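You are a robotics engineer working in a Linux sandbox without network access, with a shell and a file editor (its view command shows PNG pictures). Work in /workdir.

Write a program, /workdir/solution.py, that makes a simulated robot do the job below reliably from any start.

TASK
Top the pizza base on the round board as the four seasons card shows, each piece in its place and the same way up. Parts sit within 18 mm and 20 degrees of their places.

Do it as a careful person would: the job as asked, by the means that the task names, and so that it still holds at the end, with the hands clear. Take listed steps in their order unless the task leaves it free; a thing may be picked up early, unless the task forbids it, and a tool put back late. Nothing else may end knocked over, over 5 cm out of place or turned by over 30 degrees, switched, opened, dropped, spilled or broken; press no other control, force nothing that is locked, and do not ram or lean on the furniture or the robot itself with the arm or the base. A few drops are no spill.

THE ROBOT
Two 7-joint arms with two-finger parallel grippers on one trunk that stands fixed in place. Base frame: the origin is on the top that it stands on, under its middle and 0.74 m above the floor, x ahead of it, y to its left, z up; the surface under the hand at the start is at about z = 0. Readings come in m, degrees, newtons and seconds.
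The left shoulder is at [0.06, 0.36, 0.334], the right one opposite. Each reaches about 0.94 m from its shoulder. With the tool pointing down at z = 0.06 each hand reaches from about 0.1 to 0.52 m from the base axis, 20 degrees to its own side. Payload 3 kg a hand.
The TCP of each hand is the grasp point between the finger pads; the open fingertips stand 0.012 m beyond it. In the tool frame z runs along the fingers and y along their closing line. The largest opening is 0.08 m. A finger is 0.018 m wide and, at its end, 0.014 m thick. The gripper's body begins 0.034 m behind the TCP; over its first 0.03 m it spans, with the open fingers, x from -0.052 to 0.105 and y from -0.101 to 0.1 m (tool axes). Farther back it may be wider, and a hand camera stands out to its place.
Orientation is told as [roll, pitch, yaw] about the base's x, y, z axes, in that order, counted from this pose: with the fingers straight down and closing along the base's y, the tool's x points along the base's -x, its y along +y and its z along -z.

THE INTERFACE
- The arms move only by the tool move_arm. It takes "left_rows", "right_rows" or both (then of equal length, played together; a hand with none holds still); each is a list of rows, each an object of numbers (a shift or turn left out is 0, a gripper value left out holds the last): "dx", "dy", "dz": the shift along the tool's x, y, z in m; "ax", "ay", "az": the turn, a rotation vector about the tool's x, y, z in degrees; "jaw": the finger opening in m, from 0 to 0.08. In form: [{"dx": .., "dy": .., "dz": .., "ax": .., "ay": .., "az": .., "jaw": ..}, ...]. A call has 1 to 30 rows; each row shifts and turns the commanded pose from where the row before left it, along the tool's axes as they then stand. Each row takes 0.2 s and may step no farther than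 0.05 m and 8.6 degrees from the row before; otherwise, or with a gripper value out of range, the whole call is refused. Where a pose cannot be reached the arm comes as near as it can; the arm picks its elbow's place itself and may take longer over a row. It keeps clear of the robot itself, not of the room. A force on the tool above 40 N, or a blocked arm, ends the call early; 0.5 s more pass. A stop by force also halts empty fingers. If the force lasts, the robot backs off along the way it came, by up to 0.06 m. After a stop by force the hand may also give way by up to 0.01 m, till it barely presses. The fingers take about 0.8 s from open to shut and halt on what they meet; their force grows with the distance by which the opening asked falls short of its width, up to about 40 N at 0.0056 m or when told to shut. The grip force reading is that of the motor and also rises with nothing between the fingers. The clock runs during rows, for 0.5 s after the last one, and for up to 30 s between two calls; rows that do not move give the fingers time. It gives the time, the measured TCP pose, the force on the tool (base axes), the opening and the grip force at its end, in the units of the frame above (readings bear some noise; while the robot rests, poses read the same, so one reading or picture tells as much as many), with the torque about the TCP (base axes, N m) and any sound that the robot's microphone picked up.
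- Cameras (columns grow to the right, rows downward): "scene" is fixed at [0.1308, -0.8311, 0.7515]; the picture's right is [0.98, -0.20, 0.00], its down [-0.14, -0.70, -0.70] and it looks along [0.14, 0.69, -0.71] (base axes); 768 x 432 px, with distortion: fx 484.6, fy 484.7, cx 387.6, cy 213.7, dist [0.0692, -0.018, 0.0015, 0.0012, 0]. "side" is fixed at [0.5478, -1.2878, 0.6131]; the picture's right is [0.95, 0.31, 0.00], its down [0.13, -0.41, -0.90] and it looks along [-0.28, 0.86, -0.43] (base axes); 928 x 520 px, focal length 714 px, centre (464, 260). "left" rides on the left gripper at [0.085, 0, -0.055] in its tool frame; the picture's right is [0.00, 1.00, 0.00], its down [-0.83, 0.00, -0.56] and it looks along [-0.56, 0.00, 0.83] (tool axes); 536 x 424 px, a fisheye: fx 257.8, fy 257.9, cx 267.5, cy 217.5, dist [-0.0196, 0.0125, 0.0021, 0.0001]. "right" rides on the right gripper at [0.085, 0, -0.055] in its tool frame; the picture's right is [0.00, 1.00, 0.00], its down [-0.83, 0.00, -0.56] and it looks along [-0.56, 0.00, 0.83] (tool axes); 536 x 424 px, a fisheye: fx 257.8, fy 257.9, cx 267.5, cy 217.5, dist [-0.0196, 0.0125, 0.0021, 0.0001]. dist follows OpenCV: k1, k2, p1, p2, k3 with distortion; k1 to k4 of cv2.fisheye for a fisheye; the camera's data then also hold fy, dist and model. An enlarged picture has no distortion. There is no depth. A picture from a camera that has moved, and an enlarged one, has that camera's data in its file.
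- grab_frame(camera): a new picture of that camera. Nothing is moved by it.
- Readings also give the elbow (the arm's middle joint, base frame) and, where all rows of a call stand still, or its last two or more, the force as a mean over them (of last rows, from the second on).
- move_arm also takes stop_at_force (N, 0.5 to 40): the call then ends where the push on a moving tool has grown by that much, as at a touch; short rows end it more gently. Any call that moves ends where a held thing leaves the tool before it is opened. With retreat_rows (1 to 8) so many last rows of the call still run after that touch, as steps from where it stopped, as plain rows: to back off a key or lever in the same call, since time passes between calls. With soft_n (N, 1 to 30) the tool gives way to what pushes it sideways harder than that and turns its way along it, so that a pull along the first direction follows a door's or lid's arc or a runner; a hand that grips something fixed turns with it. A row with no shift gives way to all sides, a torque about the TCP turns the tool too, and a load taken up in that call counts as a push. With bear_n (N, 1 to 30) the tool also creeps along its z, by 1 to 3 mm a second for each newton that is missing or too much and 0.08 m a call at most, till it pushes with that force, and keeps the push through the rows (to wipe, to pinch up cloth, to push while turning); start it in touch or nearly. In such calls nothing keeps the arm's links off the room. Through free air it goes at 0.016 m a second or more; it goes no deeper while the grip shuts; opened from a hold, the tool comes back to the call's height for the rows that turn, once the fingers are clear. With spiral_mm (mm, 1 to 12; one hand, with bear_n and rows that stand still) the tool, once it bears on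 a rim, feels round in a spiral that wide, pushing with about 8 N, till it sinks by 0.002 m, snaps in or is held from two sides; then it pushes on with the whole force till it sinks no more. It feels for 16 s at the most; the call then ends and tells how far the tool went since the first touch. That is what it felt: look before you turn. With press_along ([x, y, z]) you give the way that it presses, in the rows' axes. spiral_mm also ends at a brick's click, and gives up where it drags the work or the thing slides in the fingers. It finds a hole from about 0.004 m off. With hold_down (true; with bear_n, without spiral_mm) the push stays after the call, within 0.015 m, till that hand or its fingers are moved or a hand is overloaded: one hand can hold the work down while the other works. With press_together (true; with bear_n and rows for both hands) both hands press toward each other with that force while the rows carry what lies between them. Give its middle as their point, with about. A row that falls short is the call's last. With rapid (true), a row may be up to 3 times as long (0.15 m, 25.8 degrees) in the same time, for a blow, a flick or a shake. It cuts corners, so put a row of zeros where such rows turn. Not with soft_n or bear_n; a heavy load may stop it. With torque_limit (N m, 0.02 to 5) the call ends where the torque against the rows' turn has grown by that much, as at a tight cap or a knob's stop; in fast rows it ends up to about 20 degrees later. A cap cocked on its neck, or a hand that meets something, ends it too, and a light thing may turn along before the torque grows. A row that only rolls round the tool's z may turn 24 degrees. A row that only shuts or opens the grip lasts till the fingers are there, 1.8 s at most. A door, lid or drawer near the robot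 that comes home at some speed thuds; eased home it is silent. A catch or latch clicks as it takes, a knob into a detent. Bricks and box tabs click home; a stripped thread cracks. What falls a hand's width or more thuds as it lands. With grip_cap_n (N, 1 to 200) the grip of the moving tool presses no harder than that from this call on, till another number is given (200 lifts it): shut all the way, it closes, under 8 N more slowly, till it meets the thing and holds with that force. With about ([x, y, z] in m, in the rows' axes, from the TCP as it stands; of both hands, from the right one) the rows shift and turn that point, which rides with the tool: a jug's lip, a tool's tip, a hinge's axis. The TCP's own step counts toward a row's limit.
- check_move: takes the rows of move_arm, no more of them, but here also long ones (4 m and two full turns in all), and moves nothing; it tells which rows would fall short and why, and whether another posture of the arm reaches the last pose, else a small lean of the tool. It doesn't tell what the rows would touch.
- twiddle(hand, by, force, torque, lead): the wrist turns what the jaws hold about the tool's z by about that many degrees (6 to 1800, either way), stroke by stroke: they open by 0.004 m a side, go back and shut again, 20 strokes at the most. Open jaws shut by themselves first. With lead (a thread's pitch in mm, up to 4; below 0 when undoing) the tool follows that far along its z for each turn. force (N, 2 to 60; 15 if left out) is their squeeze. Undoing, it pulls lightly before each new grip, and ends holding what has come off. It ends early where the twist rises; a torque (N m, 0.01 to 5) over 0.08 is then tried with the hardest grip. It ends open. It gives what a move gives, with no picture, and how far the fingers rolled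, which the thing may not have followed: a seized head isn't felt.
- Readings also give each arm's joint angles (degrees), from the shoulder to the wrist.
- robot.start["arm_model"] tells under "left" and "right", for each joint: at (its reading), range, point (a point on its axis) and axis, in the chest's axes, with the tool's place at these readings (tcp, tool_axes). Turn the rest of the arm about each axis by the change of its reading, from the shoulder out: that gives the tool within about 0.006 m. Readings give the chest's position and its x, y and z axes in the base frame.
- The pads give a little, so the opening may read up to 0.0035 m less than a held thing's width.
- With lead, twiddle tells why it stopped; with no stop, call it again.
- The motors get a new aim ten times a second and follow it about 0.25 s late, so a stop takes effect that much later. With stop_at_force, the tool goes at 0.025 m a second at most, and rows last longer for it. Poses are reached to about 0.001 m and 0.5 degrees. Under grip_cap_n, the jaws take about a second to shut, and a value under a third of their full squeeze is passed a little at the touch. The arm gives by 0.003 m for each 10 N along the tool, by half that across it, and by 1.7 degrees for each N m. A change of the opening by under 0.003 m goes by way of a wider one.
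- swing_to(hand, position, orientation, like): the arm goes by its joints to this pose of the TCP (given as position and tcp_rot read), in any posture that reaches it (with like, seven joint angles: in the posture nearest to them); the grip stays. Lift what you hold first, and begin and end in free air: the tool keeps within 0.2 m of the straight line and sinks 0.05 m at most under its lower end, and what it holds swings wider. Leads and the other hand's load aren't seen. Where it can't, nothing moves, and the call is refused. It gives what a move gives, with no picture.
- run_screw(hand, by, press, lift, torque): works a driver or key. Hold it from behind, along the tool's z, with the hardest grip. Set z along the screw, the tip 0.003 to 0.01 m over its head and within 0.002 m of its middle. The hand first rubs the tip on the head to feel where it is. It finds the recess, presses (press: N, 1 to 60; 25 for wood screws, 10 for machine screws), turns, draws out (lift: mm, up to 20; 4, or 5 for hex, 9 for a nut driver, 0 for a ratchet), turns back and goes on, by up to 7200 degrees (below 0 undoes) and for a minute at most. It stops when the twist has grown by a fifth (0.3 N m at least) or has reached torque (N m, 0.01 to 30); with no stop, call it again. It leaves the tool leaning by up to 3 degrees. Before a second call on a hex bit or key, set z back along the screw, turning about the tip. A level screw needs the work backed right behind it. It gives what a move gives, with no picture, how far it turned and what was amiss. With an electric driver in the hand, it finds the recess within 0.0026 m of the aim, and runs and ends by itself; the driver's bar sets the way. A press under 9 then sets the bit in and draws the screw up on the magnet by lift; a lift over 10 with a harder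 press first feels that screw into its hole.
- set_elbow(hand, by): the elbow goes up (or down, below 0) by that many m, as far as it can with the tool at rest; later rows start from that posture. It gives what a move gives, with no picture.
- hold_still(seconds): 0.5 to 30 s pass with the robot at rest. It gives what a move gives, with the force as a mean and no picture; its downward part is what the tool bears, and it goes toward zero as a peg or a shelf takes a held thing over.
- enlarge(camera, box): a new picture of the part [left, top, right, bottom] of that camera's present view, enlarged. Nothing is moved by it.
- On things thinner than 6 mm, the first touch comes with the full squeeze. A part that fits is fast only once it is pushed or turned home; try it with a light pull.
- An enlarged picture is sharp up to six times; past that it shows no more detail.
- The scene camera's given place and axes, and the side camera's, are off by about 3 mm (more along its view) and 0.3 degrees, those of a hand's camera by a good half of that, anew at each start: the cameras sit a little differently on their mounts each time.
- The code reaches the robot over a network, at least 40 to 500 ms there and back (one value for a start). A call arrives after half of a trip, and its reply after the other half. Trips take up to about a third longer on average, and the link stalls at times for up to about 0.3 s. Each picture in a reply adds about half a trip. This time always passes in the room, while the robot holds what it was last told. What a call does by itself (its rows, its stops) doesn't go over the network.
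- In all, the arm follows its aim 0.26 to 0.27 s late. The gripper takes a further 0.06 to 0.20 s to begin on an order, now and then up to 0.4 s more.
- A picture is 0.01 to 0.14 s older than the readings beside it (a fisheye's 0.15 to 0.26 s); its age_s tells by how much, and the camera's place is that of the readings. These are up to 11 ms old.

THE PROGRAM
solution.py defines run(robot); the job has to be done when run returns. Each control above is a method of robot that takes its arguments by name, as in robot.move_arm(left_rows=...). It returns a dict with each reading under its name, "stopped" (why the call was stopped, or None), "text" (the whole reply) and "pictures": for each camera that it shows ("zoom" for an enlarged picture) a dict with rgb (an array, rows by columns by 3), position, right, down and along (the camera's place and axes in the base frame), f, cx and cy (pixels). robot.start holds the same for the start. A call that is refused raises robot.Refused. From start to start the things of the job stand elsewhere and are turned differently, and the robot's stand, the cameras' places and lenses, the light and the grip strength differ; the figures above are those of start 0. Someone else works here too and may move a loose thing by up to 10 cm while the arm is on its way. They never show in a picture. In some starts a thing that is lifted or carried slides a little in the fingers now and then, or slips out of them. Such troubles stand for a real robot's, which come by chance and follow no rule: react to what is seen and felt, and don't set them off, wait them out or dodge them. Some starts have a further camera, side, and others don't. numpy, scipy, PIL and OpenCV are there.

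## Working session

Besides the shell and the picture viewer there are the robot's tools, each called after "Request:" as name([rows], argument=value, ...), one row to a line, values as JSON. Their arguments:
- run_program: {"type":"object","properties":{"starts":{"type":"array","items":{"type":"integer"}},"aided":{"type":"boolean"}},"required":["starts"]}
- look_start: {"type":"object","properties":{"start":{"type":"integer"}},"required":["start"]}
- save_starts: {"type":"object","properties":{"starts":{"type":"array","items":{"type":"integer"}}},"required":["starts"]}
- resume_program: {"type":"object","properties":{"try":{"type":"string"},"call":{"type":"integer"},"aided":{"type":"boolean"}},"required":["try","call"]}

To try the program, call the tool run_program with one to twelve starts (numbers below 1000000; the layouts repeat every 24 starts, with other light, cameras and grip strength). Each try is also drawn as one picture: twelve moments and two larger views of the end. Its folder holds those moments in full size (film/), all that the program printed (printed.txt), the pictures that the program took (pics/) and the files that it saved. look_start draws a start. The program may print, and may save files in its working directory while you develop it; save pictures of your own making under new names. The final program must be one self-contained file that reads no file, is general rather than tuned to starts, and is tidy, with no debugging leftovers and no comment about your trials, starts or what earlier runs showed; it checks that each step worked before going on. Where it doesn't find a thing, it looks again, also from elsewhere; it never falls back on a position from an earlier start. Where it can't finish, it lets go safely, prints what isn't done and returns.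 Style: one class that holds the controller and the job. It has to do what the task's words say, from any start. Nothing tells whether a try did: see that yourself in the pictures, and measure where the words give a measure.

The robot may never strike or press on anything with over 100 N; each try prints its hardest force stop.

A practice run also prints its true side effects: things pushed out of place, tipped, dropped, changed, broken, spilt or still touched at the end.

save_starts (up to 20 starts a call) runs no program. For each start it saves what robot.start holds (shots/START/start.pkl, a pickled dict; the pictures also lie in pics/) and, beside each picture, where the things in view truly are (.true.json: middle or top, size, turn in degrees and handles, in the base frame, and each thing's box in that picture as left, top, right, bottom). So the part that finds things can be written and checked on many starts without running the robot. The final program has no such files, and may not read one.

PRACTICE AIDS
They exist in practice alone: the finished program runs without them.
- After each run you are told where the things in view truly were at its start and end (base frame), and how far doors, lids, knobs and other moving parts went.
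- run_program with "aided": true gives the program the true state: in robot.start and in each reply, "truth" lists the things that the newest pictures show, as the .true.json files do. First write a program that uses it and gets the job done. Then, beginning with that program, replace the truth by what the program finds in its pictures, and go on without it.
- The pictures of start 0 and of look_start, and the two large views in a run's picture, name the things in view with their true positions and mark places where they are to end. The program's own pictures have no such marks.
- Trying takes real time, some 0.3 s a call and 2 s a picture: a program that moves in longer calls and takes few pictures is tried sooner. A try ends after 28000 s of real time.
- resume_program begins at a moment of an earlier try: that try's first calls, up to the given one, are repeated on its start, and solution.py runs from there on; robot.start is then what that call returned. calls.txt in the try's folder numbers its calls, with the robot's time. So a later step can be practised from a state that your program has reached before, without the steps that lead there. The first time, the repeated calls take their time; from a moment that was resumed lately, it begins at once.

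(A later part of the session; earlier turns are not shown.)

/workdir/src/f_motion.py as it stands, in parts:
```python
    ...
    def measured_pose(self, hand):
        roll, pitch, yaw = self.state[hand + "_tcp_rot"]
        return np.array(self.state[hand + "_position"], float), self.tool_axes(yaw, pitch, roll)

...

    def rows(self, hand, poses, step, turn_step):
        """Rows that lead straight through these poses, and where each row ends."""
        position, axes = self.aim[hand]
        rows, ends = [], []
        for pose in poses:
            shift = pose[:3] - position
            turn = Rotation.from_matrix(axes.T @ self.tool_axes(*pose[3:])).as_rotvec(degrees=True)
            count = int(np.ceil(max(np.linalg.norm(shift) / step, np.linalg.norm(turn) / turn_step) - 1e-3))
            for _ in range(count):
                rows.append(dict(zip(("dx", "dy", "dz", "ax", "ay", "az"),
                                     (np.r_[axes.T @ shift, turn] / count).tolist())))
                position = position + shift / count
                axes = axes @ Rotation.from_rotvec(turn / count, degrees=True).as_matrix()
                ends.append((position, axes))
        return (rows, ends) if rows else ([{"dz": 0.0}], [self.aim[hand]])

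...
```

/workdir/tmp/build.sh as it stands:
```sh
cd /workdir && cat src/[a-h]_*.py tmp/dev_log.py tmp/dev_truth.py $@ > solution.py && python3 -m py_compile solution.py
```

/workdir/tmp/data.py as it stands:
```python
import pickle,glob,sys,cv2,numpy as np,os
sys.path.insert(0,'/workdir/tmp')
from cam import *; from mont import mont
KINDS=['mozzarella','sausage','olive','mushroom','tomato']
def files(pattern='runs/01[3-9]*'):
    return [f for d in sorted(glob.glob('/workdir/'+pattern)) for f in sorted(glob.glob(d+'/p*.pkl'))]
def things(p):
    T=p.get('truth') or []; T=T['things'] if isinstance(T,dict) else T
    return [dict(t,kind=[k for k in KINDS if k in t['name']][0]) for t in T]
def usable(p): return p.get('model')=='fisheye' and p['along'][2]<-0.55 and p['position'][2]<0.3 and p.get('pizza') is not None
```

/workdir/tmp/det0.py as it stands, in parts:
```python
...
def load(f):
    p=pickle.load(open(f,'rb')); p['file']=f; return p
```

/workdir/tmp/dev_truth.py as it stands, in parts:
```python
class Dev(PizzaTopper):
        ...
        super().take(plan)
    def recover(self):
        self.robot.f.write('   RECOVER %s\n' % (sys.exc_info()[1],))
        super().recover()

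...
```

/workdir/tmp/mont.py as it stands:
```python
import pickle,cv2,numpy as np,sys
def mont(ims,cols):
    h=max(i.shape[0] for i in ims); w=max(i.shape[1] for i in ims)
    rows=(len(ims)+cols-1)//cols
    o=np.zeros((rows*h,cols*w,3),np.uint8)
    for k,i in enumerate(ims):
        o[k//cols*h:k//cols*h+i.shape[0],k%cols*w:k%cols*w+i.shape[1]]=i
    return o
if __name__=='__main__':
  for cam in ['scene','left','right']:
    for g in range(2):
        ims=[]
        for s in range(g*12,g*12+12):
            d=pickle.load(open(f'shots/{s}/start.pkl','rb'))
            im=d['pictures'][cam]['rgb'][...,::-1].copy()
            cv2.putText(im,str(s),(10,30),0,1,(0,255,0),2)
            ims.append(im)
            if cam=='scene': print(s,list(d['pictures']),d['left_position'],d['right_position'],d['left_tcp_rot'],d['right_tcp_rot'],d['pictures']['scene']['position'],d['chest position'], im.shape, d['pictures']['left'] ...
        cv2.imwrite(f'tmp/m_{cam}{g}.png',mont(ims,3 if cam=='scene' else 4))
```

```bash
cd /workdir && awk '/SECOND PART/{f=1} f' runs/039_start107/log.txt | grep -E -A4 "PLAN" | grep -E "PLAN|STOP|RECOVER" | cut -c1-260 | sed -e 's/q=\[.*\] {/{/' | head -70
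```

```text
   PLAN mozzarella right [ 0.33  -0.178] cost 4.27 lean 30 hold 0.002 take_yaw -16 lay_yaw 40 lay_z 0.0225
   PLAN mozzarella left [0.223 0.052] cost 2.51 lean 0 hold 0.002 take_yaw 0 lay_yaw 24 lay_z 0.026
   PLAN mozzarella right [ 0.256 -0.492] cost 3.72 lean 24 hold 0.002 take_yaw 0 lay_yaw 52 lay_z 0.0225
   PLAN sausage right [ 0.424 -0.214] cost 4.43 lean 0 hold 0.006 take_yaw 4 lay_yaw 0 lay_z 0.0265
   PLAN sausage right [ 0.424 -0.215] cost 4.61 lean 0 hold 0.006 take_yaw 32 lay_yaw 0 lay_z 0.0265
   PLAN sausage right [ 0.302 -0.361] cost 6.57 lean 30 hold 0.004 take_yaw 52 lay_yaw 108 lay_z 0.0245
   PLAN sausage right [ 0.32  -0.489] cost 3.38 lean 6 hold 0.0034 take_yaw 0 lay_yaw 80 lay_z 0.026
   PLAN sausage right [ 0.321 -0.486] cost 3.63 lean 6 hold 0.0034 take_yaw -40 lay_yaw 80 lay_z 0.026
   PLAN sausage right [ 0.321 -0.485] cost 4.23 lean 12 hold 0.0028 take_yaw -68 lay_yaw 80 lay_z 0.026
   PLAN olive left [ 0.322 -0.123] cost 12.3 lean 30 hold 0.0025 take_yaw -138 lay_yaw 1.21 lay_z 0.0285
   PLAN mozzarella left [0.232 0.115] cost 2.9 lean 6 hold 0.002 take_yaw -36 lay_yaw -32 lay_z 0.0251
   PLAN olive left [ 0.322 -0.123] cost 13.3 lean 30 hold 0.0025 take_yaw -138 lay_yaw 1.23 lay_z 0.0285
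   PLAN olive left [0.409 0.111] cost 5.33 lean 0 hold 0.0055 take_yaw 60 lay_yaw -1.55 lay_z 0.026
   PLAN mushroom left [ 0.411 -0.113] cost 10.3 lean 30 hold 0.00525 take_yaw -152 lay_yaw -152 lay_z 0.0257
   PLAN olive left [0.298 0.109] cost 3.74 lean 0 hold 0.0055 take_yaw 0 lay_yaw -87.9 lay_z 0.026
   PLAN mushroom left [0.443 0.01 ] cost 2.99 lean 0 hold 0.0055 take_yaw 0 lay_yaw -96 lay_z 0.026
   PLAN mushroom right [ 0.41  -0.379] cost 6.4 lean 0 hold 0.0085 take_yaw 0 lay_yaw 0 lay_z 0.009
   PLAN mushroom right [ 0.41  -0.378] cost 6.77 lean 0 hold 0.0085 take_yaw -28 lay_yaw -28 lay_z 0.009
   PLAN mushroom right [ 0.411 -0.379] cost 6.77 lean 0 hold 0.0085 take_yaw 28 lay_yaw 28 lay_z 0.009
   PLAN mushroom right [ 0.411 -0.38 ] cost 7.15 lean 0 hold 0.0085 take_yaw 56 lay_yaw 56 lay_z 0.009
   PLAN mushroom right [ 0.41  -0.379] cost 9.4 lean 0 hold 0.0085 take_yaw 0 lay_yaw 0 lay_z 0.009
   PLAN mushroom right [ 0.41  -0.378] cost 9.77 lean 0 hold 0.0085 take_yaw -28 lay_yaw -28 lay_z 0.009
   PLAN mushroom right [ 0.41  -0.378] cost 9.96 lean 0 hold 0.0085 take_yaw 56 lay_yaw 28 lay_z 0.009
   PLAN mushroom right [ 0.41  -0.379] cost 10.3 lean 6 hold 0.0085 take_yaw 28 lay_yaw 28 lay_z 0.009
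   PLAN mushroom right [ 0.411 -0.38 ] cost 12.4 lean 0 hold 0.0085 take_yaw 0 lay_yaw 0 lay_z 0.009
   PLAN mushroom right [ 0.41 -0.38] cost 12.2 lean 30 hold 0.00625 take_yaw 84 lay_yaw 84 lay_z 0.00675
   PLAN tomato right [ 0.343 -0.232] cost 2.49 lean 12 hold 0.006 take_yaw 0 lay_yaw 0 lay_z 0.0265
   PLAN tomato left [ 0.345 -0.232] cost 1.76 lean 12 hold 0.002 take_yaw 0 lay_yaw 0 lay_z 0.0225
   PLAN tomato left [ 0.345 -0.233] cost 4.03 lean 12 hold 0.002 take_yaw 0 lay_yaw 0 lay_z 0.0225
   PLAN mozzarella left [0.232 0.115] cost 3.51 lean 6 hold 0.002 take_yaw -64 lay_yaw 4 lay_z 0.026
   PLAN tomato right [ 0.453 -0.365] cost 9.22 lean 18 hold 0.0085 take_yaw 0 lay_yaw -40 lay_z 0.0313
   PLAN tomato right [ 0.452 -0.366] cost 9.04 lean 12 hold 0.0085 take_yaw 28 lay_yaw -28 lay_z 0.032
   PLAN tomato left [0.447 0.151] cost 9.26 lean 30 hold 0.002 take_yaw -132 lay_yaw -132 lay_z 0.0025
   PLAN tomato left [0.446 0.151] cost 11.4 lean 0 hold 0.0085 take_yaw 0 lay_yaw 0 lay_z 0.009
   PLAN tomato left [ 0.408 -0.11 ] cost 14.8 lean 0 hold 0.012 take_yaw -20 lay_yaw -16 lay_z 0.0325
   PLAN olive left [ 0.387 -0.109] cost 10.9 lean 0 hold 0.006 take_yaw -102 lay_yaw -88.9 lay_z 0.0265
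   PLAN tomato right [ 0.261 -0.216] cost 6.6 lean 18 hold 0.006 take_yaw 12 lay_yaw -4 lay_z 0.0265
```

```bash
cd /workdir/tmp && cat det0.py show.py | head -70; python3 - <<'E'
from det0 import *
for d in sorted(glob.glob('/workdir/runs/039*')):
    fs=sorted(glob.glob(d+'/p[0-9]*.pkl'))
    last=None
    for f in fs:
        p=load(f); t={h:(tuple((v[0]*1000).round()),v[1]) for h,v in p['trays'].items()}
        if t!=last: print(d[-8:],f[-8:],t); last=t
E
```

```text
import sys; sys.path.insert(0,'/workdir/tmp')
from data import *
import time
src=''.join(open('/workdir/src/'+f).read() for f in sorted(os.listdir('/workdir/src')) if f[0] in 'abcdefgh')
ns={}; exec(compile(src,'src','exec'),ns); PT=ns['PizzaTopper']; Record=ns['Record']
def make(p):
    o=PT.__new__(PT); o.pizza=Record(xy=p['pizza'][0],angle=p['pizza'][1],dough=None); o.card=p.get('card') and Record(point=p['card'][0],normal=p['card'][1]); o.pieces=[]; o.held=None
    o.trays={h:Record(xy=v[0],angle=v[1]) for h,v in p.get('trays',{}).items()}; o.dough=p.get('dough',{})
    return o
def load(f):
    p=pickle.load(open(f,'rb')); p['file']=f; return p
import sys,pickle,cv2,numpy as np
sys.path.insert(0,'/workdir/tmp')
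from mont import mont
out=sys.argv[1]; cols=int(sys.argv[2]); ims=[]
for f in sys.argv[3:]:
    im=pickle.load(open(f,'rb'))['rgb'][...,::-1].copy() if f.endswith('pkl') else cv2.imread(f)
    cv2.putText(im,'/'.join(f.split('/')[-1:]),(5,15),0,.5,(0,255,0),1); ims.append(im)
cv2.imwrite(out,mont(ims,cols))
start107 p001.pkl {}
start107 p007.pkl {'left': ((np.float64(324.0), np.float64(74.0)), -6)}
start107 p010.pkl {'left': ((np.float64(324.0), np.float64(74.0)), -6), 'right': ((np.float64(352.0), np.float64(-456.0)), 2)}
start107 p046.pkl {}
start107 p052.pkl {'left': ((np.float64(324.0), np.float64(74.0)), -6)}
start107 p055.pkl {'left': ((np.float64(324.0), np.float64(74.0)), -6), 'right': ((np.float64(353.0), np.float64(-456.0)), 2)}
start107 p176.pkl {'left': ((np.float64(324.0), np.float64(74.0)), -6), 'right': ((np.float64(352.0), np.float64(-457.0)), 2)}
start107 p179.pkl {'left': ((np.float64(325.0), np.float64(73.0)), -6), 'right': ((np.float64(352.0), np.float64(-457.0)), 2)}
start112 p001.pkl {}
start112 p007.pkl {'left': ((np.float64(346.0), np.float64(75.0)), -4)}
start112 p010.pkl {'left': ((np.float64(346.0), np.float64(75.0)), -4), 'right': ((np.float64(342.0), np.float64(-437.0)), -6)}
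start112 p046.pkl {}
start112 p052.pkl {'left': ((np.float64(348.0), np.float64(75.0)), -4)}
start112 p055.pkl {'left': ((np.float64(348.0), np.float64(75.0)), -4), 'right': ((np.float64(342.0), np.float64(-436.0)), -6)}
start112 p107.pkl {'left': ((np.float64(347.0), np.float64(74.0)), -4), 'right': ((np.float64(342.0), np.float64(-436.0)), -6)}
start123 p001.pkl {}
start123 p007.pkl {'left': ((np.float64(369.0), np.float64(75.0)), -4)}
start123 p010.pkl {'left': ((np.float64(369.0), np.float64(75.0)), -4), 'right': ((np.float64(335.0), np.float64(-438.0)), 8)}
start123 p046.pkl {}
start123 p052.pkl {'left': ((np.float64(370.0), np.float64(76.0)), -6)}
start123 p055.pkl {'left': ((np.float64(370.0), np.float64(76.0)), -6), 'right': ((np.float64(336.0), np.float64(-437.0)), 8)}
start137 p001.pkl {}
start137 p007.pkl {'left': ((np.float64(283.0), np.float64(77.0)), -4)}
start137 p010.pkl {'left': ((np.float64(283.0), np.float64(77.0)), -4), 'right': ((np.float64(340.0), np.float64(-432.0)), 2)}
start137 p044.pkl {}
start137 p050.pkl {'left': ((np.float64(284.0), np.float64(78.0)), -4)}
start137 p053.pkl {'left': ((np.float64(284.0), np.float64(78.0)), -4), 'right': ((np.float64(340.0), np.float64(-433.0)), 2)}
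start141 p001.pkl {}
start141 p007.pkl {'left': ((np.float64(368.0), np.float64(66.0)), -6)}
start141 p010.pkl {'left': ((np.float64(368.0), np.float64(66.0)), -6), 'right': ((np.float64(363.0), np.float64(-440.0)), -4)}
start141 p045.pkl {}
start141 p051.pkl {'left': ((np.float64(370.0), np.float64(66.0)), -8)}
start141 p054.pkl {'left': ((np.float64(370.0), np.float64(66.0)), -8), 'right': ((np.float64(365.0), np.float64(-441.0)), -4)}
start152 p001.pkl {}
start152 p007.pkl {'left': ((np.float64(368.0), np.float64(69.0)), 6)}
start152 p010.pkl {'left': ((np.float64(368.0), np.float64(69.0)), 6), 'right': ((np.float64(383.0), np.float64(-427.0)), 0)}
start152 p046.pkl {}
start152 p052.pkl {'left': ((np.float64(368.0), np.float64(69.0)), 6)}
start152 p055.pkl {'left': ((np.float64(368.0), np.float64(69.0)), 6), 'right': ((np.float64(383.0), np.float64(-427.0)), 0)}
```

```bash
cd /workdir && for s in 107 141 137 152; do echo == $s; awk '/SECOND PART/{f=1} f' runs/039_start$s/log.txt | grep -E -B7 "RECOVER the fingers met" | grep -E "PLAN|picture|stop_at_force|RECOVER" | sed -e 's/q=\[.*\] {/{/' -e 's/move_arm move<take<take<transfer//' | cut -c1-230 | head -32; done
```

```text
== 107
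   PLAN sausage right [ 0.424 -0.214] cost 4.43 lean 0 hold 0.006 take_yaw 4 lay_yaw 0 lay_z 0.0265
   picture 68
290  t=519.4 right rows=8 pos=[0.4274, -0.2126, 0.043] rot=[0.2, 0.1, 3.9] F=[0.3, 1.2, -0.4] gap=0.0441 g=0.0 {'stop_at_force': 3}
   RECOVER the fingers met something above the sausage
   PLAN sausage right [ 0.32  -0.489] cost 3.38 lean 6 hold 0.0034 take_yaw 0 lay_yaw 80 lay_z 0.026
   picture 79
326  t=581.1 right rows=9 pos=[0.3236, -0.4876, 0.0284] rot=[0.1, 6.2, -0.1] F=[-0.3, -0.1, -0.5] gap=0.0442 g=0.1 {'stop_at_force': 3}
   RECOVER the fingers met something above the sausage
   PLAN sausage right [ 0.321 -0.486] cost 3.63 lean 6 hold 0.0034 take_yaw -40 lay_yaw 80 lay_z 0.026
   picture 82
334  t=594.4 right rows=9 pos=[0.3246, -0.4854, 0.0284] rot=[-0.1, 6.3, -40.0] F=[-0.8, 0.1, -0.7] gap=0.0442 g=0.1 {'stop_at_force': 3}
   RECOVER the fingers met something above the sausage
   PLAN olive left [ 0.322 -0.123] cost 12.3 lean 30 hold 0.0025 take_yaw -138 lay_yaw 1.21 lay_z 0.0285
   picture 89
357  t=639.7 left rows=12 pos=[0.3223, -0.1222, 0.0431] rot=[0.0, 29.9, -137.9] F=[0.6, 0.6, 0.5] gap=0.0393 g=0.1 {'stop_at_force': 3} STOP stopped in row 12 (left hand): the force on the tool changed by as much as was asked; the
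   RECOVER the fingers met something above the olive
   PLAN mushroom right [ 0.41  -0.379] cost 6.4 lean 0 hold 0.0085 take_yaw 0 lay_yaw 0 lay_z 0.009
   picture 116
466  t=853.3 right rows=9 pos=[0.415, -0.3792, 0.0271] rot=[0.1, -0.3, -0.2] F=[-0.8, 0.0, -0.1] gap=0.0461 g=0.1 {'stop_at_force': 3}
   RECOVER the fingers met something above the mushroom
   PLAN mushroom right [ 0.41  -0.378] cost 6.77 lean 0 hold 0.0085 take_yaw -28 lay_yaw -28 lay_z 0.009
   picture 119
474  t=865.7 right rows=9 pos=[0.4144, -0.3798, 0.0278] rot=[0.3, -0.2, -28.2] F=[-0.5, -0.5, -0.2] gap=0.0462 g=0.1 {'stop_at_force': 3}
   RECOVER the fingers met something above the mushroom
   PLAN mushroom right [ 0.411 -0.379] cost 6.77 lean 0 hold 0.0085 take_yaw 28 lay_yaw 28 lay_z 0.009
   picture 122
482  t=878.2 right rows=9 pos=[0.4144, -0.3803, 0.0281] rot=[-0.1, -0.1, 27.7] F=[0.1, 0.1, -0.7] gap=0.0459 g=0.0 {'stop_at_force': 3}
   RECOVER the fingers met something above the mushroom
   PLAN mushroom right [ 0.411 -0.38 ] cost 7.15 lean 0 hold 0.0085 take_yaw 56 lay_yaw 56 lay_z 0.009
   picture 125
490  t=891.1 right rows=9 pos=[0.4153, -0.3814, 0.0271] rot=[0.0, -0.2, 55.7] F=[0.9, 0.1, -0.7] gap=0.0459 g=0.0 {'stop_at_force': 3}
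   RECOVER the fingers met something above the mushroom
== 141
   PLAN mushroom left [ 0.401 -0.228] cost 6.16 lean 24 hold 0.002 take_yaw -48 lay_yaw -48 lay_z 0.0225
   picture 98
395  t=744.9 left rows=11 pos=[0.4011, -0.2271, 0.0438] rot=[-0.1, 24.0, -47.8] F=[-0.8, -0.1, 0.4] gap=0.0456 g=0.1 {'stop_at_force': 3} STOP stopped in row 10 (left hand): the force on the tool changed by as much as was asked; t
   RECOVER the fingers met something above the mushroom
   PLAN mushroom right [ 0.4  -0.23] cost 5.42 lean 30 hold 0.002 take_yaw -44 lay_yaw -48 lay_z 0.0225
   picture 101
404  t=767.5 right rows=11 pos=[0.3999, -0.2306, 0.0436] rot=[0.0, 29.8, -44.0] F=[-0.2, 0.6, 0.5] gap=0.0460 g=0.0 {'stop_at_force': 3} STOP stopped in row 10 (right hand): the force on the tool changed by as much as was asked; t
   RECOVER the fingers met something above the mushroom
   PLAN mushroom left [ 0.401 -0.228] cost 8.35 lean 0 hold 0.002 take_yaw -76 lay_yaw -76 lay_z 0.0225
   picture 108
428  t=814.6 left rows=11 pos=[0.4017, -0.2291, 0.0442] rot=[-0.2, 0.2, -75.8] F=[0.2, -0.4, -0.1] gap=0.0394 g=0.0 {'stop_at_force': 3} STOP stopped in row 9 (left hand): the force on the tool changed by as much as was asked; the
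   RECOVER the fingers met something above the mushroom
== 137
   PLAN olive left [ 0.331 -0.174] cost 5.8 lean 24 hold 0.006 take_yaw 0 lay_yaw -91 lay_z 0.0265
   picture 62
246  t=472.6 left rows=10 pos=[0.3288, -0.175, 0.0451] rot=[-0.3, 23.9, -0.1] F=[-0.8, -0.5, 0.3] gap=0.0326 g=0.0 {'stop_at_force': 3}
   RECOVER the fingers met something above the olive
   PLAN mozzarella left [0.182 0.051] cost 4.26 lean 0 hold 0.002 take_yaw -24 lay_yaw -4 lay_z 0.026
   picture 65
254  t=487.6 left rows=10 pos=[0.1798, 0.0492, 0.0265] rot=[-0.4, 0.2, -23.6] F=[-0.4, -0.2, 0.4] gap=0.0508 g=0.1 {'stop_at_force': 3}
   RECOVER the fingers met something above the mozzarella
   PLAN mozzarella left [0.181 0.052] cost 4.9 lean 0 hold 0.002 take_yaw -120 lay_yaw -4 lay_z 0.026
   picture 68
262  t=504.5 left rows=10 pos=[0.1791, 0.0499, 0.0273] rot=[-0.2, -0.2, -119.7] F=[-0.3, 0.4, 0.4] gap=0.0504 g=0.1 {'stop_at_force': 3}
   RECOVER the fingers met something above the mozzarella
== 152
   PLAN tomato left [ 0.366 -0.235] cost 8.47 lean 30 hold 0.002 take_yaw -4 lay_yaw -4 lay_z 0.0225
   picture 145
642  t=1294.5 left rows=11 pos=[0.368, -0.2338, 0.0413] rot=[-0.3, 30.1, -3.8] F=[0.9, 0.5, 0.2] gap=0.0440 g=0.1 {'stop_at_force': 3}
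   RECOVER the fingers met something above the tomato
   PLAN tomato right [ 0.37  -0.244] cost 12.9 lean 30 hold 0.002 take_yaw -4 lay_yaw -4 lay_z 0.0225
   picture 151
674  t=1372.6 right rows=11 pos=[0.3693, -0.2443, 0.0446] rot=[-0.2, 29.8, -4.3] F=[-0.3, -0.2, -0.3] gap=0.0440 g=0.1 {'stop_at_force': 3} STOP stopped in row 10 (right hand): the force on the tool changed by as much as was asked
   RECOVER the fingers met something above the tomato
   PLAN tomato right [ 0.371 -0.241] cost 16.4 lean 12 hold 0.006 take_yaw 88 lay_yaw 88 lay_z 0.0265
   picture 154
684  t=1399.5 right rows=10 pos=[0.3705, -0.2419, 0.0438] rot=[0.3, 12.1, 87.9] F=[0.2, 0.4, 0.1] gap=0.0365 g=0.1 {'stop_at_force': 3} STOP stopped in row 10 (right hand): the force on the tool changed by as much as was asked; th
   RECOVER the fingers met something above the tomato
   PLAN tomato left [ 0.371 -0.241] cost 17.8 lean 36 hold 0.002 take_yaw -4 lay_yaw -4 lay_z 0.0225
   picture 160
700  t=1440.1 left rows=11 pos=[0.3741, -0.2407, 0.0479] rot=[-0.5, 36.5, -4.2] F=[0.0, 0.0, -0.2] gap=0.0435 g=0.6 {'stop_at_force': 3} STOP stopped in row 11 (left hand): the force on the tool changed by as much as was asked; th
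   RECOVER the fingers met something above the tomato
   PLAN olive right [ 0.4   -0.123] cost 15 lean 18 hold 0.0037 take_yaw 48 lay_yaw 88.4 lay_z 0.026
   picture 170
745  t=1547.4 right rows=11 pos=[0.3967, -0.1237, 0.0423] rot=[-0.1, 18.2, 48.1] F=[0.3, 0.2, -0.8] gap=0.0327 g=0.1 {'stop_at_force': 3} STOP stopped in row 11 (right hand): the force on the tool changed by as much as was asked; 
   RECOVER the fingers met something above the olive
```

```bash
cd /workdir && python3 - <<'E'
p='tmp/dev_truth.py'; s=open(p).read()
if 'RESID' not in s:
    s=s.replace("    def recover(self):","""    def rows(self, hand, poses, step, turn_step):
        out = super().rows(hand, poses, step, turn_step); self._end = out[1][-1]; return out
    def move(self, hand, poses, **kw):
        ok = super().move(hand, poses, **kw)
        pos, axes = self.measured_pose(hand)
        self.robot.f.write('   RESID %s %s ok=%d rest=%d d=%s r=%s\\n' % (hand, sys._getframe(1).f_code.co_name, ok, kw.get('rest', 0), ((pos - self._end[0]) * 1000).round(1).tolist(), Rotation.from_matrix(axes @ self._end[1].T).as_rotvec(degrees=True).round(1).tolist()))
        return ok
    def recover(self):""")
    open(p,'w').write(s)
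E
sh tmp/build.sh; for s in 123; do awk '/SECOND PART/{f=1} f' runs/039_start$s/log.txt | grep -E -B22 -m2 "RECOVER the tomato could not" | sed -e 's/q=\[.*\] {/{/' | cut -c1-250 | tail -24; done; grep -B3 -A3 "SECOND PART" runs/039_start107/log.txt | cut -c1-220
```

```text
--
574 move_arm move<go<travel<view t=1167.9 left rows=12 pos=[0.2906, -0.0457, 0.1099] rot=[0.1, -0.4, -76.1] F=[0.6, 0.6, -0.2] gap=0.0600 g=0.0 {}
575 grab_frame snap<snap<view<look {'camera': 'left'}
   picture 128
   sees toma!(286,-20)
   PLAN tomato left [ 0.286 -0.02 ] cost 1.01 lean 0 hold 0.002 take_yaw -76 lay_yaw -76 lay_z 0.0025
576 move_arm move<go<travel<take t=1170.6 left rows=5 pos=[0.2846, -0.0192, 0.0472] rot=[0.0, -0.2, -76.1] F=[-0.4, -0.6, 0.0] gap=0.0443 g=0.0 {'grip_cap_n': 200}
577 grab_frame snap<snap<take<take {'camera': 'left'}
   picture 129
   sees toma!(286,-19)
578 move_arm move<take<take<transfer t=1174.1 left rows=11 pos=[0.2861, -0.0193, 0.0143] rot=[0.0, -0.2, -76.1] F=[-0.6, 0.3, 0.8] gap=0.0443 g=0.1 {'stop_at_force': 3}
579 move_arm move<shut<take<take t=1176.5 left rows=1 pos=[0.286, -0.0194, 0.0144] rot=[0.0, -0.2, -76.1] F=[0.2, 0.1, 0.0] gap=0.0287 g=5.7 {'grip_cap_n': 7}
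580 move_arm move<go<travel<turn_over t=1181.6 left rows=18 pos=[0.3793, 0.16, 0.3032] rot=[-0.2, 0.0, 0.2] F=[-0.2, 0.0, -0.3] gap=0.0287 g=5.4 {}
581 move_arm move<go<travel<turn_over t=1184.1 right rows=9 pos=[0.378, -0.2414, 0.3042] rot=[-0.3, 29.8, 0.0] F=[0.0, -0.3, -0.2] gap=0.0516 g=0.0 {'grip_cap_n': 200}
582 move_arm move<turn_over<transfer<top_pizza t=1188.0 left rows=12 pos=[0.3411, -0.0335, 0.284] rot=[-90.1, -0.2, -0.2] F=[-0.2, -0.4, -0.2] gap=0.0286 g=6.1 {}
583 move_arm move<turn_over<transfer<top_pizza t=1191.8 right rows=15 pos=[0.3395, -0.1096, 0.2846] rot=[-179.8, 59.9, 90.2] F=[0.1, 0.4, 0.7] gap=0.0516 g=0.0 {}
584 move_arm move<turn_over<transfer<top_pizza t=1194.5 right rows=10 pos=[0.3392, -0.0589, 0.2839] rot=[180.0, 60.0, 90.1] F=[0.6, -0.2, -0.2] gap=0.0516 g=0.0 {'stop_at_force': 3}
585 move_arm move<shut<turn_over<transfer t=1198.7 right rows=1 pos=[0.3389, -0.0597, 0.2842] rot=[179.8, 60.2, 89.7] F=[-0.7, -1.4, -0.5] gap=0.0000 g=15.5 {'grip_cap_n': 7}
586 move_arm move<turn_over<transfer<top_pizza t=1200.2 right rows=1 pos=[0.3397, -0.059, 0.284] rot=[179.9, 59.9, 89.8] F=[0.0, 0.1, -0.7] gap=0.0522 g=0.0 {}
587 move_arm move<turn_over<transfer<top_pizza t=1201.7 right rows=3 pos=[0.3396, -0.1087, 0.2841] rot=[179.9, 59.9, 89.9] F=[-0.5, 0.7, -0.2] gap=0.0522 g=0.0 {}
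588 move_arm move<turn_over<transfer<top_pizza t=1205.5 right rows=15 pos=[0.3803, -0.2419, 0.3034] rot=[0.1, 30.1, 0.4] F=[1.3, -1.0, 0.2] gap=0.0522 g=0.2 {}
589 move_arm move<go<travel<park t=1208.0 right rows=9 pos=[0.3295, -0.5774, 0.2694] rot=[0.1, -0.1, 0.3] F=[-0.3, 0.9, -1.0] gap=0.0603 g=0.1 {}
590 move_arm move<go<turn_over<transfer t=1211.2 left rows=12 pos=[0.3794, 0.1617, 0.3032] rot=[0.0, -0.2, -0.1] F=[-0.1, 0.2, -0.2] gap=0.0281 g=6.3 {}
   RECOVER the tomato could not be turned over
215 grab_frame snap<snap<run<run {'camera': 'left'}
   picture 45
216 move_arm move<go<travel<park t=393.4 left rows=10 pos=[0.3285, 0.2021, 0.2728] rot=[-0.3, -0.1, -0.2] F=[-0.6, -0.1, 0.0] gap=0.0597 g=0.0 q=[152, 68, -124, 160, 51, 80, -12] {}
   ===== SECOND PART
217 move_arm move<go<travel<park t=394.4 right rows=2 pos=[0.3304, -0.5496, 0.2697] rot=[-0.1, -0.2, -0.2] F=[-0.4, 0.0, -0.1] gap=0.0597 g=0.1 q=[-43, -36, 8, 162, 6, 53, -40] {}
218 move_arm move<go<travel<view t=397.4 left rows=12 pos=[0.3448, -0.1485, 0.1952] rot=[0.2, 0.0, 0.1] F=[0.4, 0.3, -0.2] gap=0.0597 g=0.0 q=[130, 54, -80, 115, 60, 68, 24] {}
219 grab_frame snap<snap<view<find_pizza {'camera': 'left'}
```

Request:
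run_program(starts=[230,231,232], aided=true)

```text
start 230: the program ran to its end; ended at 506 s after 275 calls; force stops 0; side effects: none; picture: runs/040_start230/film.png
truly, at the start (base frame, m): mozzarella slice middle [0.24, -0.459, 0.015], turned -98.0 degrees; sausage slice middle [0.306, -0.468, 0.014], turned -61.0 degrees; sausage slice middle [0.371, -0.476, 0.014], turned -24.0 degrees; sausage slice middle [0.436, -0.485, 0.014], turned 13.0 degrees; mozzarella slice middle [0.215, 0.104, 0.015], turned -35.0 degrees; black olive middle [0.281, 0.098, 0.017], turned 2.0 degrees; black olive middle [0.346, 0.092, 0.017], turned 39.0 degrees; black olive middle [0.412, 0.086, 0.017], turned 76.0 degrees; mozzarella slice middle [0.206, 0.041, 0.015], turned 25.0 degrees; mushroom cap middle [0.272, 0.035, 0.016], turned 62.0 degrees; mushroom cap middle [0.338, 0.029, 0.016], turned 99.0 degrees; mushroom cap middle [0.403, 0.023, 0.016], turned 136.0 degrees; mozzarella slice middle [0.252, -0.396, 0.015], turned 82.0 degrees; tomato half middle [0.317, -0.405, 0.016], turned 119.0 degrees; tomato half middle [0.383, -0.413, 0.016], turned 156.0 degrees; tomato half middle [0.448, -0.422, 0.016], turned -167.0 degrees
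truly, at the end (base frame, m): mozzarella slice middle [0.39, -0.218, 0.027], turned -139.0 degrees; sausage slice middle [0.384, -0.27, 0.026], turned 19.0 degrees; sausage slice middle [0.422, -0.252, 0.026], turned -60.0 degrees; sausage slice middle [0.446, -0.214, 0.026], turned 25.0 degrees; mozzarella slice middle [0.389, -0.156, 0.027], turned -15.0 degrees; black olive middle [0.445, -0.161, 0.029], turned 87.0 degrees; black olive middle [0.38, -0.094, 0.029], turned -93.0 degrees; black olive middle [0.417, -0.12, 0.029], turned 88.0 degrees; mozzarella slice middle [0.323, -0.155, 0.027], turned 44.0 degrees; mushroom cap middle [0.27, -0.164, 0.028], turned 79.0 degrees; mushroom cap middle [0.292, -0.122, 0.028], turned 64.0 degrees; mushroom cap middle [0.327, -0.104, 0.028], turned 38.0 degrees; mozzarella slice middle [0.325, -0.219, 0.027], turned 46.0 degrees; tomato half middle [0.291, -0.252, 0.028], turned 159.0 degrees; tomato half middle [0.331, -0.272, 0.028], turned 160.0 degrees; tomato half middle [0.271, -0.213, 0.028], turned -91.0 degrees
All 16 pieces lie in their places.

start 231: the program ran to its end; ended at 501 s after 276 calls; force stops 0; side effects: none; picture: runs/040_start231/film.png
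truly, at the start (base frame, m): mozzarella slice middle [0.243, -0.457, 0.015], turned -97.0 degrees; sausage slice middle [0.309, -0.465, 0.014], turned -60.0 degrees; sausage slice middle [0.374, -0.472, 0.014], turned -23.0 degrees; sausage slice middle [0.44, -0.48, 0.014], turned 14.0 degrees; mozzarella slice middle [0.26, 0.104, 0.015], turned -31.0 degrees; black olive middle [0.326, 0.102, 0.017], turned 6.0 degrees; black olive middle [0.392, 0.101, 0.017], turned 43.0 degrees; black olive middle [0.458, 0.099, 0.017], turned 80.0 degrees; mozzarella slice middle [0.256, 0.04, 0.015], turned 29.0 degrees; mushroom cap middle [0.322, 0.038, 0.016], turned 66.0 degrees; mushroom cap middle [0.388, 0.037, 0.016], turned 103.0 degrees; mushroom cap middle [0.454, 0.035, 0.016], turned 140.0 degrees; mozzarella slice middle [0.254, -0.394, 0.015], turned 83.0 degrees; tomato half middle [0.319, -0.402, 0.016], turned 120.0 degrees; tomato half middle [0.385, -0.409, 0.016], turned 157.0 degrees; tomato half middle [0.45, -0.417, 0.016], turned -166.0 degrees
truly, at the end (base frame, m): mozzarella slice middle [0.39, -0.217, 0.027], turned -140.0 degrees; sausage slice middle [0.384, -0.273, 0.026], turned 20.0 degrees; sausage slice middle [0.423, -0.25, 0.026], turned -59.0 degrees; sausage slice middle [0.446, -0.21, 0.026], turned 26.0 degrees; mozzarella slice middle [0.389, -0.154, 0.027], turned -34.0 degrees; black olive middle [0.383, -0.099, 0.029], turned -87.0 degrees; black olive middle [0.419, -0.124, 0.029], turned -91.0 degrees; black olive middle [0.442, -0.16, 0.029], turned 91.0 degrees; mozzarella slice middle [0.326, -0.154, 0.027], turned 29.0 degrees; mushroom cap middle [0.294, -0.125, 0.028], turned 25.0 degrees; mushroom cap middle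 [0.33, -0.101, 0.028], turned 4.0 degrees; mushroom cap middle [0.271, -0.159, 0.028], turned 152.0 degrees; mozzarella slice middle [0.325, -0.216, 0.027], turned 64.0 degrees; tomato half middle [0.293, -0.251, 0.028], turned 148.0 degrees; tomato half middle [0.33, -0.271, 0.028], turned 169.0 degrees; tomato half middle [0.27, -0.213, 0.028], turned -170.0 degrees
All 16 pieces lie in their places.

start 232: the program ran to its end; ended at 754 s after 375 calls; force stops 0; side effects: none; picture: runs/040_start232/film.png
truly, at the start (base frame, m): mozzarella slice middle [0.24, -0.456, 0.015], turned -96.0 degrees; sausage slice middle [0.306, -0.463, 0.014], turned -59.0 degrees; sausage slice middle [0.371, -0.47, 0.014], turned -22.0 degrees; sausage slice middle [0.437, -0.477, 0.014], turned 15.0 degrees; mozzarella slice middle [0.254, 0.114, 0.015], turned -34.0 degrees; black olive middle [0.32, 0.11, 0.017], turned 3.0 degrees; black olive middle [0.386, 0.106, 0.017], turned 40.0 degrees; black olive middle [0.452, 0.101, 0.017], turned 77.0 degrees; mozzarella slice middle [0.247, 0.05, 0.015], turned 26.0 degrees; mushroom cap middle [0.313, 0.046, 0.016], turned 63.0 degrees; mushroom cap middle [0.379, 0.042, 0.016], turned 100.0 degrees; mushroom cap middle [0.445, 0.038, 0.016], turned 137.0 degrees; mozzarella slice middle [0.25, -0.393, 0.015], turned 84.0 degrees; tomato half middle [0.315, -0.4, 0.016], turned 121.0 degrees; tomato half middle [0.381, -0.407, 0.016], turned 158.0 degrees; tomato half middle [0.447, -0.413, 0.016], turned -165.0 degrees
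truly, at the end (base frame, m): mozzarella slice middle [0.391, -0.216, 0.027], turned -138.0 degrees; sausage slice middle [0.336, -0.268, 0.026], turned -7.0 degrees; sausage slice middle [0.385, -0.266, 0.026], turned 58.0 degrees; sausage slice middle [0.426, -0.246, 0.026], turned -21.0 degrees; mozzarella slice middle [0.391, -0.147, 0.027], turned -8.0 degrees; black olive middle [0.446, -0.153, 0.029], turned 92.0 degrees; black olive middle [0.383, -0.091, 0.029], turned -90.0 degrees; black olive middle [0.422, -0.114, 0.029], turned 91.0 degrees; mozzarella slice middle [0.327, -0.148, 0.027], turned 28.0 degrees; mushroom cap middle [0.293, -0.118, 0.028], turned 28.0 degrees; mushroom cap middle [0.331, -0.094, 0.028], turned -2.0 degrees; mushroom cap middle [0.27, -0.157, 0.028], turned 155.0 degrees; mozzarella slice middle [0.329, -0.216, 0.027], turned 44.0 degrees; tomato half middle [0.296, -0.248, 0.028], turned 149.0 degrees; tomato half middle [0.274, -0.211, 0.028], turned 153.0 degrees; tomato half middle [0.447, -0.413, 0.016], turned -165.0 degrees
Not done: places still lack sausage.
```

```bash
cd /workdir && grep -E "PLAN|RECOVER|picture|sees" runs/040_start232/log.txt | cut -c1-210 | paste -sd' ' | sed -e 's/   picture/\npic/g' -e 's/  */ /g' | head -130
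```

```text
pic 1 
pic 2 
pic 3 
pic 4 
pic 5 sees toma(317,-405) toma(385,-412) mush(314,55) mozz(249,-399) 
pic 6 
pic 7 sees oliv(319,111,4) oliv(385,107,38) oliv(450,103,74) mush(312,46) mush(376,43) mush(442,41) mozz(253,115) mozz(246,51) sees oliv(385,108,34) oliv(319,111,4) oliv(450,103,72) mush(377,44) mush(312,48) mozz(247,51) 
pic 8 sees toma(317,-405) toma(385,-413) mush(313,45) mozz(247,51) mozz(250,-399) 
pic 9 
pic 10 sees toma(381,-407) toma(315,-400) toma(446,-413) saus(370,-469) mozz(250,-393) saus(433,-476) sees toma(315,-400) toma(446,-414) toma(381,-407) saus(368,-470) saus(433,-476) saus(305,-463) mozz(250,-393) mozz(241,-456) 
pic 11 sees toma(381,-407) toma(315,-400) saus(304,-461) mozz(250,-393) mozz(241,-456) PLAN mozzarella right [ 0.25 -0.393] cost 4.18 lean 30 hold 0.002 take_yaw 0 lay_yaw -40 lay_z 0.0225 
pic 12 sees mozz(250,-394) 
pic 13 sees 
pic 14 sees mozz(327,-220) 
pic 15 sees oliv(320,111,4) mush(312,47) mozz(247,51) mozz(254,115) PLAN mozzarella left [0.247 0.051] cost 2.2 lean 0 hold 0.002 take_yaw 0 lay_yaw 0 lay_z 0.026 
pic 16 sees mozz(248,51) 
pic 17 sees mozz(325,-218) 
pic 18 sees mozz(325,-149) mozz(326,-218) 
pic 19 sees saus(304,-463) mozz(240,-456) PLAN mozzarella right [ 0.24 -0.456] cost 4.19 lean 30 hold 0.002 take_yaw -4 lay_yaw -40 lay_z 0.0225 
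pic 20 sees mozz(241,-456) 
pic 21 sees mozz(325,-151) mozz(326,-220) 
pic 22 sees mozz(392,-217) mozz(330,-217) mozz(327,-149) 
pic 23 sees oliv(321,111,4) mush(314,48) mozz(255,115) PLAN mozzarella left [0.255 0.115] cost 2.37 lean 0 hold 0.002 take_yaw -24 lay_yaw 0 lay_z 0.026 
pic 24 sees mozz(255,115) 
pic 25 sees mozz(392,-216) mozz(328,-216) mozz(326,-147) 
pic 26 sees mozz(392,-216) mozz(328,-216) mozz(327,-146) mozz(391,-146) 
pic 27 sees toma(381,-407) toma(447,-414) saus(372,-470) saus(435,-478) PLAN sausage right [ 0.435 -0.478] cost 0.24 lean 0 hold 0.002 take_yaw 0 lay_yaw -36 lay_z 0.0225 
pic 28 sees toma(382,-407) saus(371,-470) saus(434,-477) 
pic 29 sees mozz(392,-217) mozz(330,-217) mozz(392,-148) 
pic 30 sees mozz(392,-217) mozz(330,-217) mozz(392,-148) saus(427,-246) 
pic 31 sees toma(381,-407) toma(316,-400) saus(305,-463) saus(370,-470) PLAN sausage right [ 0.305 -0.463] cost 3.57 lean 12 hold 0.0028 take_yaw -4 lay_yaw 48 lay_z 0.026 
pic 32 sees saus(304,-463) 
pic 33 sees mozz(329,-216) 
pic 34 sees mozz(392,-216) mozz(328,-217) saus(425,-246) mozz(326,-147) saus(335,-269) 
pic 35 sees toma(381,-407) toma(316,-400) toma(446,-413) saus(370,-470) PLAN sausage right [ 0.37 -0.47] cost 3.5 lean 0 hold 0.004 take_yaw 0 lay_yaw 80 lay_z 0.026 
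pic 36 sees toma(316,-400) saus(369,-471) 
pic 37 sees mozz(391,-216) mozz(328,-216) saus(425,-245) saus(338,-267) 
pic 38 sees mozz(328,-217) mozz(391,-217) saus(425,-246) saus(336,-269) saus(384,-268) 
pic 39 sees mozz(392,-217) saus(386,-266) mozz(391,-147) mozz(327,-149) mozz(329,-216) toma(316,-399) saus(337,-268) toma(381,-406) mush(313,44) 
pic 40 
pic 41 sees toma(381,-407) toma(316,-400) toma(446,-414) mozz(329,-216) mush(337,-269) sees toma(315,-400) toma(446,-414) toma(380,-407) mozz(329,-216) mush(336,-270) 
pic 42 sees saus(385,-265) mozz(391,-215) mozz(391,-145) mozz(326,-147) mozz(328,-215) toma(315,-398) saus(425,-243) toma(380,-405) mush(312,47) saus(336,-266) mush(377,43) 
pic 43 
pic 44 sees oliv(385,107,42) oliv(319,111,4) oliv(451,103,78) mozz(391,-146) mozz(327,-148) mush(312,47) mush(378,45) mush(443,40) sees oliv(319,111,4) oliv(385,108,38) oliv(450,103,78) mush(377,43) mush(311,48) mush(443,40) 
pic 45 sees mozz(328,-147) mozz(329,-215) 
pic 46 sees mozz(392,-216) mozz(327,-147) mozz(391,-146) mozz(329,-216) saus(337,-265) saus(385,-264) mush(313,46) mush(378,43) 
pic 47 sees mozz(391,-216) mozz(328,-216) saus(386,-265) saus(426,-244) saus(337,-266) mozz(390,-146) mush(445,38) 
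pic 48 sees oliv(321,112,4) mush(313,48) 
pic 49 sees oliv(320,111,4) oliv(386,107,42) oliv(452,104,74) mozz(327,-148) mush(378,43) mush(314,48) mush(443,39) 
pic 50 sees oliv(452,104,78) oliv(386,108,42) mozz(391,-146) mozz(327,-148) mush(378,45) mush(446,41) 
pic 51 sees oliv(320,111,4) oliv(386,107,38) mush(313,48) 
pic 52 sees oliv(320,112,4) oliv(386,108,42) oliv(452,103,78) mush(378,46) mush(313,50) 
pic 53 sees oliv(386,107,42) oliv(452,103,78) mush(314,49) mush(380,46) mush(444,42) 
pic 54 sees mozz(329,-217) mozz(327,-148) toma(315,-398) saus(335,-268) 
pic 55 sees saus(386,-266) mozz(329,-217) mozz(392,-217) toma(381,-406) mozz(327,-148) mozz(392,-147) toma(316,-399) saus(425,-245) saus(335,-268) 
pic 56 sees mozz(326,-147) toma(447,-412) mozz(391,-146) mozz(391,-216) saus(425,-246) saus(386,-264) 
pic 57 sees toma(315,-399) 
pic 58 sees toma(380,-407) toma(315,-400) toma(446,-413) saus(385,-267) mozz(329,-216) saus(335,-268) 
pic 59 sees toma(447,-413) toma(382,-406) mozz(391,-215) mozz(328,-215) saus(427,-246) saus(337,-268) mush(386,-267) 
pic 60 sees 
pic 61 sees toma(315,-400) toma(381,-407) toma(446,-414) 
pic 62 sees toma(447,-414) toma(381,-407) toma(316,-400) 
pic 63 sees mozz(392,-217) mozz(391,-147) mozz(327,-149) mozz(329,-216) toma(316,-398) saus(336,-267) toma(381,-405) saus(385,-266) mush(314,44) mush(379,41) 
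pic 64 
pic 65 sees toma(381,-407) toma(316,-400) toma(446,-413) mozz(329,-216) mush(425,-247) mush(336,-269) sees toma(315,-400) toma(446,-414) toma(380,-407) mozz(329,-215) mush(336,-269) 
pic 66 sees saus(384,-265) mozz(391,-216) mozz(391,-146) mozz(326,-147) mozz(328,-215) toma(315,-398) toma(380,-405) mush(312,47) saus(336,-267) mush(377,43) 
pic 67 
pic 68 sees oliv(320,111,4) oliv(385,107,42) oliv(451,103,74) mozz(391,-146) mozz(326,-147) mush(378,44) mush(312,46) mush(443,40) sees oliv(319,111,4) oliv(385,107,34) oliv(451,103,72) mush(377,44) mush(311,48) mush(442,40) 
pic 69 sees mozz(328,-146) mozz(330,-216) 
pic 70 sees mozz(393,-216) mozz(327,-146) mozz(392,-146) mozz(329,-215) saus(337,-265) saus(386,-265) mush(313,47) mush(378,42) 
pic 71 sees mozz(392,-215) mozz(329,-215) saus(386,-265) saus(337,-266) mozz(391,-146) saus(426,-244) mush(445,38) 
pic 72 sees oliv(320,112,4) mush(313,48) 
pic 73 sees oliv(320,111,4) oliv(386,108,42) oliv(452,104,76) mozz(327,-148) mush(313,49) mush(378,43) mush(443,40) 
pic 74 sees oliv(452,104,78) oliv(386,107,42) mozz(391,-147) mozz(327,-148) mush(378,44) mush(447,41) 
pic 75 sees oliv(320,111,4) oliv(386,108,38) mush(313,48) 
pic 76 sees oliv(320,111,4) oliv(386,107,42) oliv(452,103,82) mush(379,45) mush(314,49) 
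pic 77 sees oliv(386,107,42) oliv(452,104,78) mush(315,49) mush(379,46) mush(445,42) 
pic 78 sees mozz(329,-217) mozz(327,-148) toma(315,-399) saus(335,-267) 
pic 79 sees saus(385,-266) mozz(329,-216) mozz(392,-217) toma(381,-405) mozz(327,-148) toma(316,-398) mozz(392,-147) saus(425,-246) saus(335,-267) 
pic 80 sees mozz(327,-147) toma(447,-412) mozz(391,-146) mozz(392,-216) saus(425,-246) saus(387,-264) 
pic 81 sees toma(315,-400) 
pic 82 sees toma(380,-407) toma(316,-400) toma(446,-413) saus(385,-267) mozz(329,-216) saus(336,-268) 
pic 83 sees toma(447,-413) toma(381,-407) mozz(391,-216) mozz(328,-216) saus(426,-246) saus(337,-268) saus(385,-267) 
pic 84 sees 
pic 85 sees toma(315,-400) toma(381,-407) toma(446,-414) 
pic 86 sees toma(447,-414) toma(381,-407) toma(316,-400) 
pic 87 sees oliv(386,107,42) oliv(452,103,78) mush(380,46) mush(444,41) PLAN olive left [0.452 0.103] cost 5.7 lean 0 hold 0.0055 take_yaw -12 lay_yaw 1.04 lay_z 0.0286 
pic 88 sees oliv(386,107,42) oliv(453,103,78) mush(379,44) 
pic 89 sees mozz(392,-216) mozz(328,-216) mozz(391,-146) 
pic 90 sees mozz(392,-216) mozz(328,-216) mozz(391,-146) saus(336,-267) mozz(326,-146) saus(386,-265) saus(425,-244) oliv(422,-111,82) 
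pic 91 sees oliv(319,110,4) oliv(385,107,42) mush(443,40) mush(379,41) PLAN olive left [0.385 0.107] cost 3.19 lean 0 hold 0.0055 take_yaw 42 lay_yaw -89.5 lay_z 0.026 
pic 92 sees oliv(319,110,4) oliv(385,106,42) mush(377,43) mush(314,47) 
pic 93 sees mozz(393,-147) mozz(329,-148) oliv(425,-113,-90) 
pic 94 sees oliv(385,-90,-90) oliv(424,-112,-90) mozz(328,-148) mozz(394,-147) 
pic 95 sees oliv(323,111,4) mush(316,47) mush(382,43) PLAN olive left [0.323 0.111] cost 4.79 lean 0 hold 0.0055 take_yaw -86 lay_yaw 2.45 lay_z 0.026 
pic 96 sees oliv(322,110,4) 
pic 97 sees mozz(391,-215) mozz(390,-146) oliv(383,-89,-90) saus(386,-265) oliv(422,-112,-90) 
pic 98 sees mozz(392,-215) saus(385,-265) mozz(391,-146) saus(336,-267) oliv(383,-89,-90) oliv(422,-111,-90) saus(426,-244) oliv(445,-151,-82) 
pic 99 sees mush(378,43) mush(315,47) PLAN mushroom left [0.315 0.047] cost 0.24 lean 0 hold 0.002 take_yaw 0 lay_yaw -36 lay_z 0.0225 
pic 100 sees mush(313,48) 
pic 101 sees mozz(328,-146) oliv(385,-89,-86) 
pic 102 sees mozz(328,-146) oliv(384,-88,-90) mozz(393,-146) mozz(331,-216) mush(295,-116) 
pic 103 sees mush(381,43) mush(444,39) PLAN mushroom left [0.381 0.043] cost 3.8 lean 0 hold 0.0055 take_yaw 0 lay_yaw -104 lay_z 0.0282 
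pic 104 sees mush(380,44) 
pic 105 sees mozz(394,-148) mozz(329,-148) mush(293,-118) oliv(425,-113,-78) oliv(448,-151,-90) 
pic 106 sees oliv(386,-90,-90) mozz(394,-147) mozz(329,-149) oliv(425,-113,-86) mush(333,-95) oliv(449,-152,-86) mush(294,-119) 
pic 107 sees oliv(383,-90,-86) mush(447,39) PLAN mushroom left [0.447 0.039] cost 3.85 lean 12 hold 0.0043 take_yaw 0 lay_yaw 16 lay_z 0.0261 
pic 108 sees mush(445,38) 
pic 109 sees mozz(326,-147) mozz(329,-216) saus(336,-267) mush(292,-115) 
pic 110 sees mozz(329,-216) mush(271,-155) mozz(327,-147) mozz(392,-145) mush(294,-116) saus(336,-266) mush(332,-91) 
pic 111 sees toma(381,-407) toma(316,-400) saus(337,-268) PLAN tomato right [ 0.316 -0.4 ] cost 1.95 lean 18 hold 0.002 take_yaw 0 lay_yaw 28 lay_z 0.0225 
pic 112 sees toma(315,-400) 
pic 113 sees mozz(327,-149) saus(385,-266) mozz(329,-216) mush(270,-156) mush(292,-117) mush(336,-266) 
pic 114 sees mush(270,-155) mozz(329,-216) mozz(392,-216) toma(297,-248) saus(385,-266) mozz(327,-147) mush(293,-117) saus(337,-267) 
pic 115 sees toma(447,-414) toma(381,-407) saus(338,-268) PLAN tomato right [ 0.381 -0.407] cost 3.86 lean 18 hold 0.002 take_yaw 0 lay_yaw -4 lay_z 0.026 
pic 116 sees toma(381,-407) 
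pic 117 sees mush(294,-117) mozz(327,-149) mozz(329,-217) mush(271,-156) saus(337,-267) mush(332,-93) toma(297,-248) 
pic 118 sees mozz(393,-217) mush(294,-117) mozz(328,-148) toma(274,-211) toma(297,-248) mozz(329,-217) mush(271,-156) saus(336,-268) mush(330,-96) 
pic 119 sees mozz(391,-215) mozz(391,-146) mozz(328,-215) saus(337,-266) oliv(383,-89,-90) saus(385,-264) oliv(445,-151,-90) mush(330,-91) mozz(326,-147) saus(426,-244) toma(296,-248) oliv(421,-112,86) 
pic 120 sees mozz(392,-215) saus(385,-265) mozz(326,-146) mozz(391,-145) mush(330,-90) saus(426,-244) mozz(328,-215) oliv(383,-89,-90) oliv(445,-151,-86) oliv(422,-112,-90) 
pic 121 sees mozz(392,-215) saus(385,-265) mozz(327,-146) mush(293,-114) toma(296,-247) mozz(329,-215) toma(273,-210) mush(270,-154) mozz(392,-144) saus(336,-266) mush(332,-92) 
pic 122 sees mozz(329,-216) mozz(392,-216) mozz(327,-147) mozz(392,-146) toma(273,-210) mush(293,-116) saus(336,-266) oliv(383,-89,-90) mush(332,-92) mush(270,-156) toma(296,-247) oliv(422,-112,-90)
```

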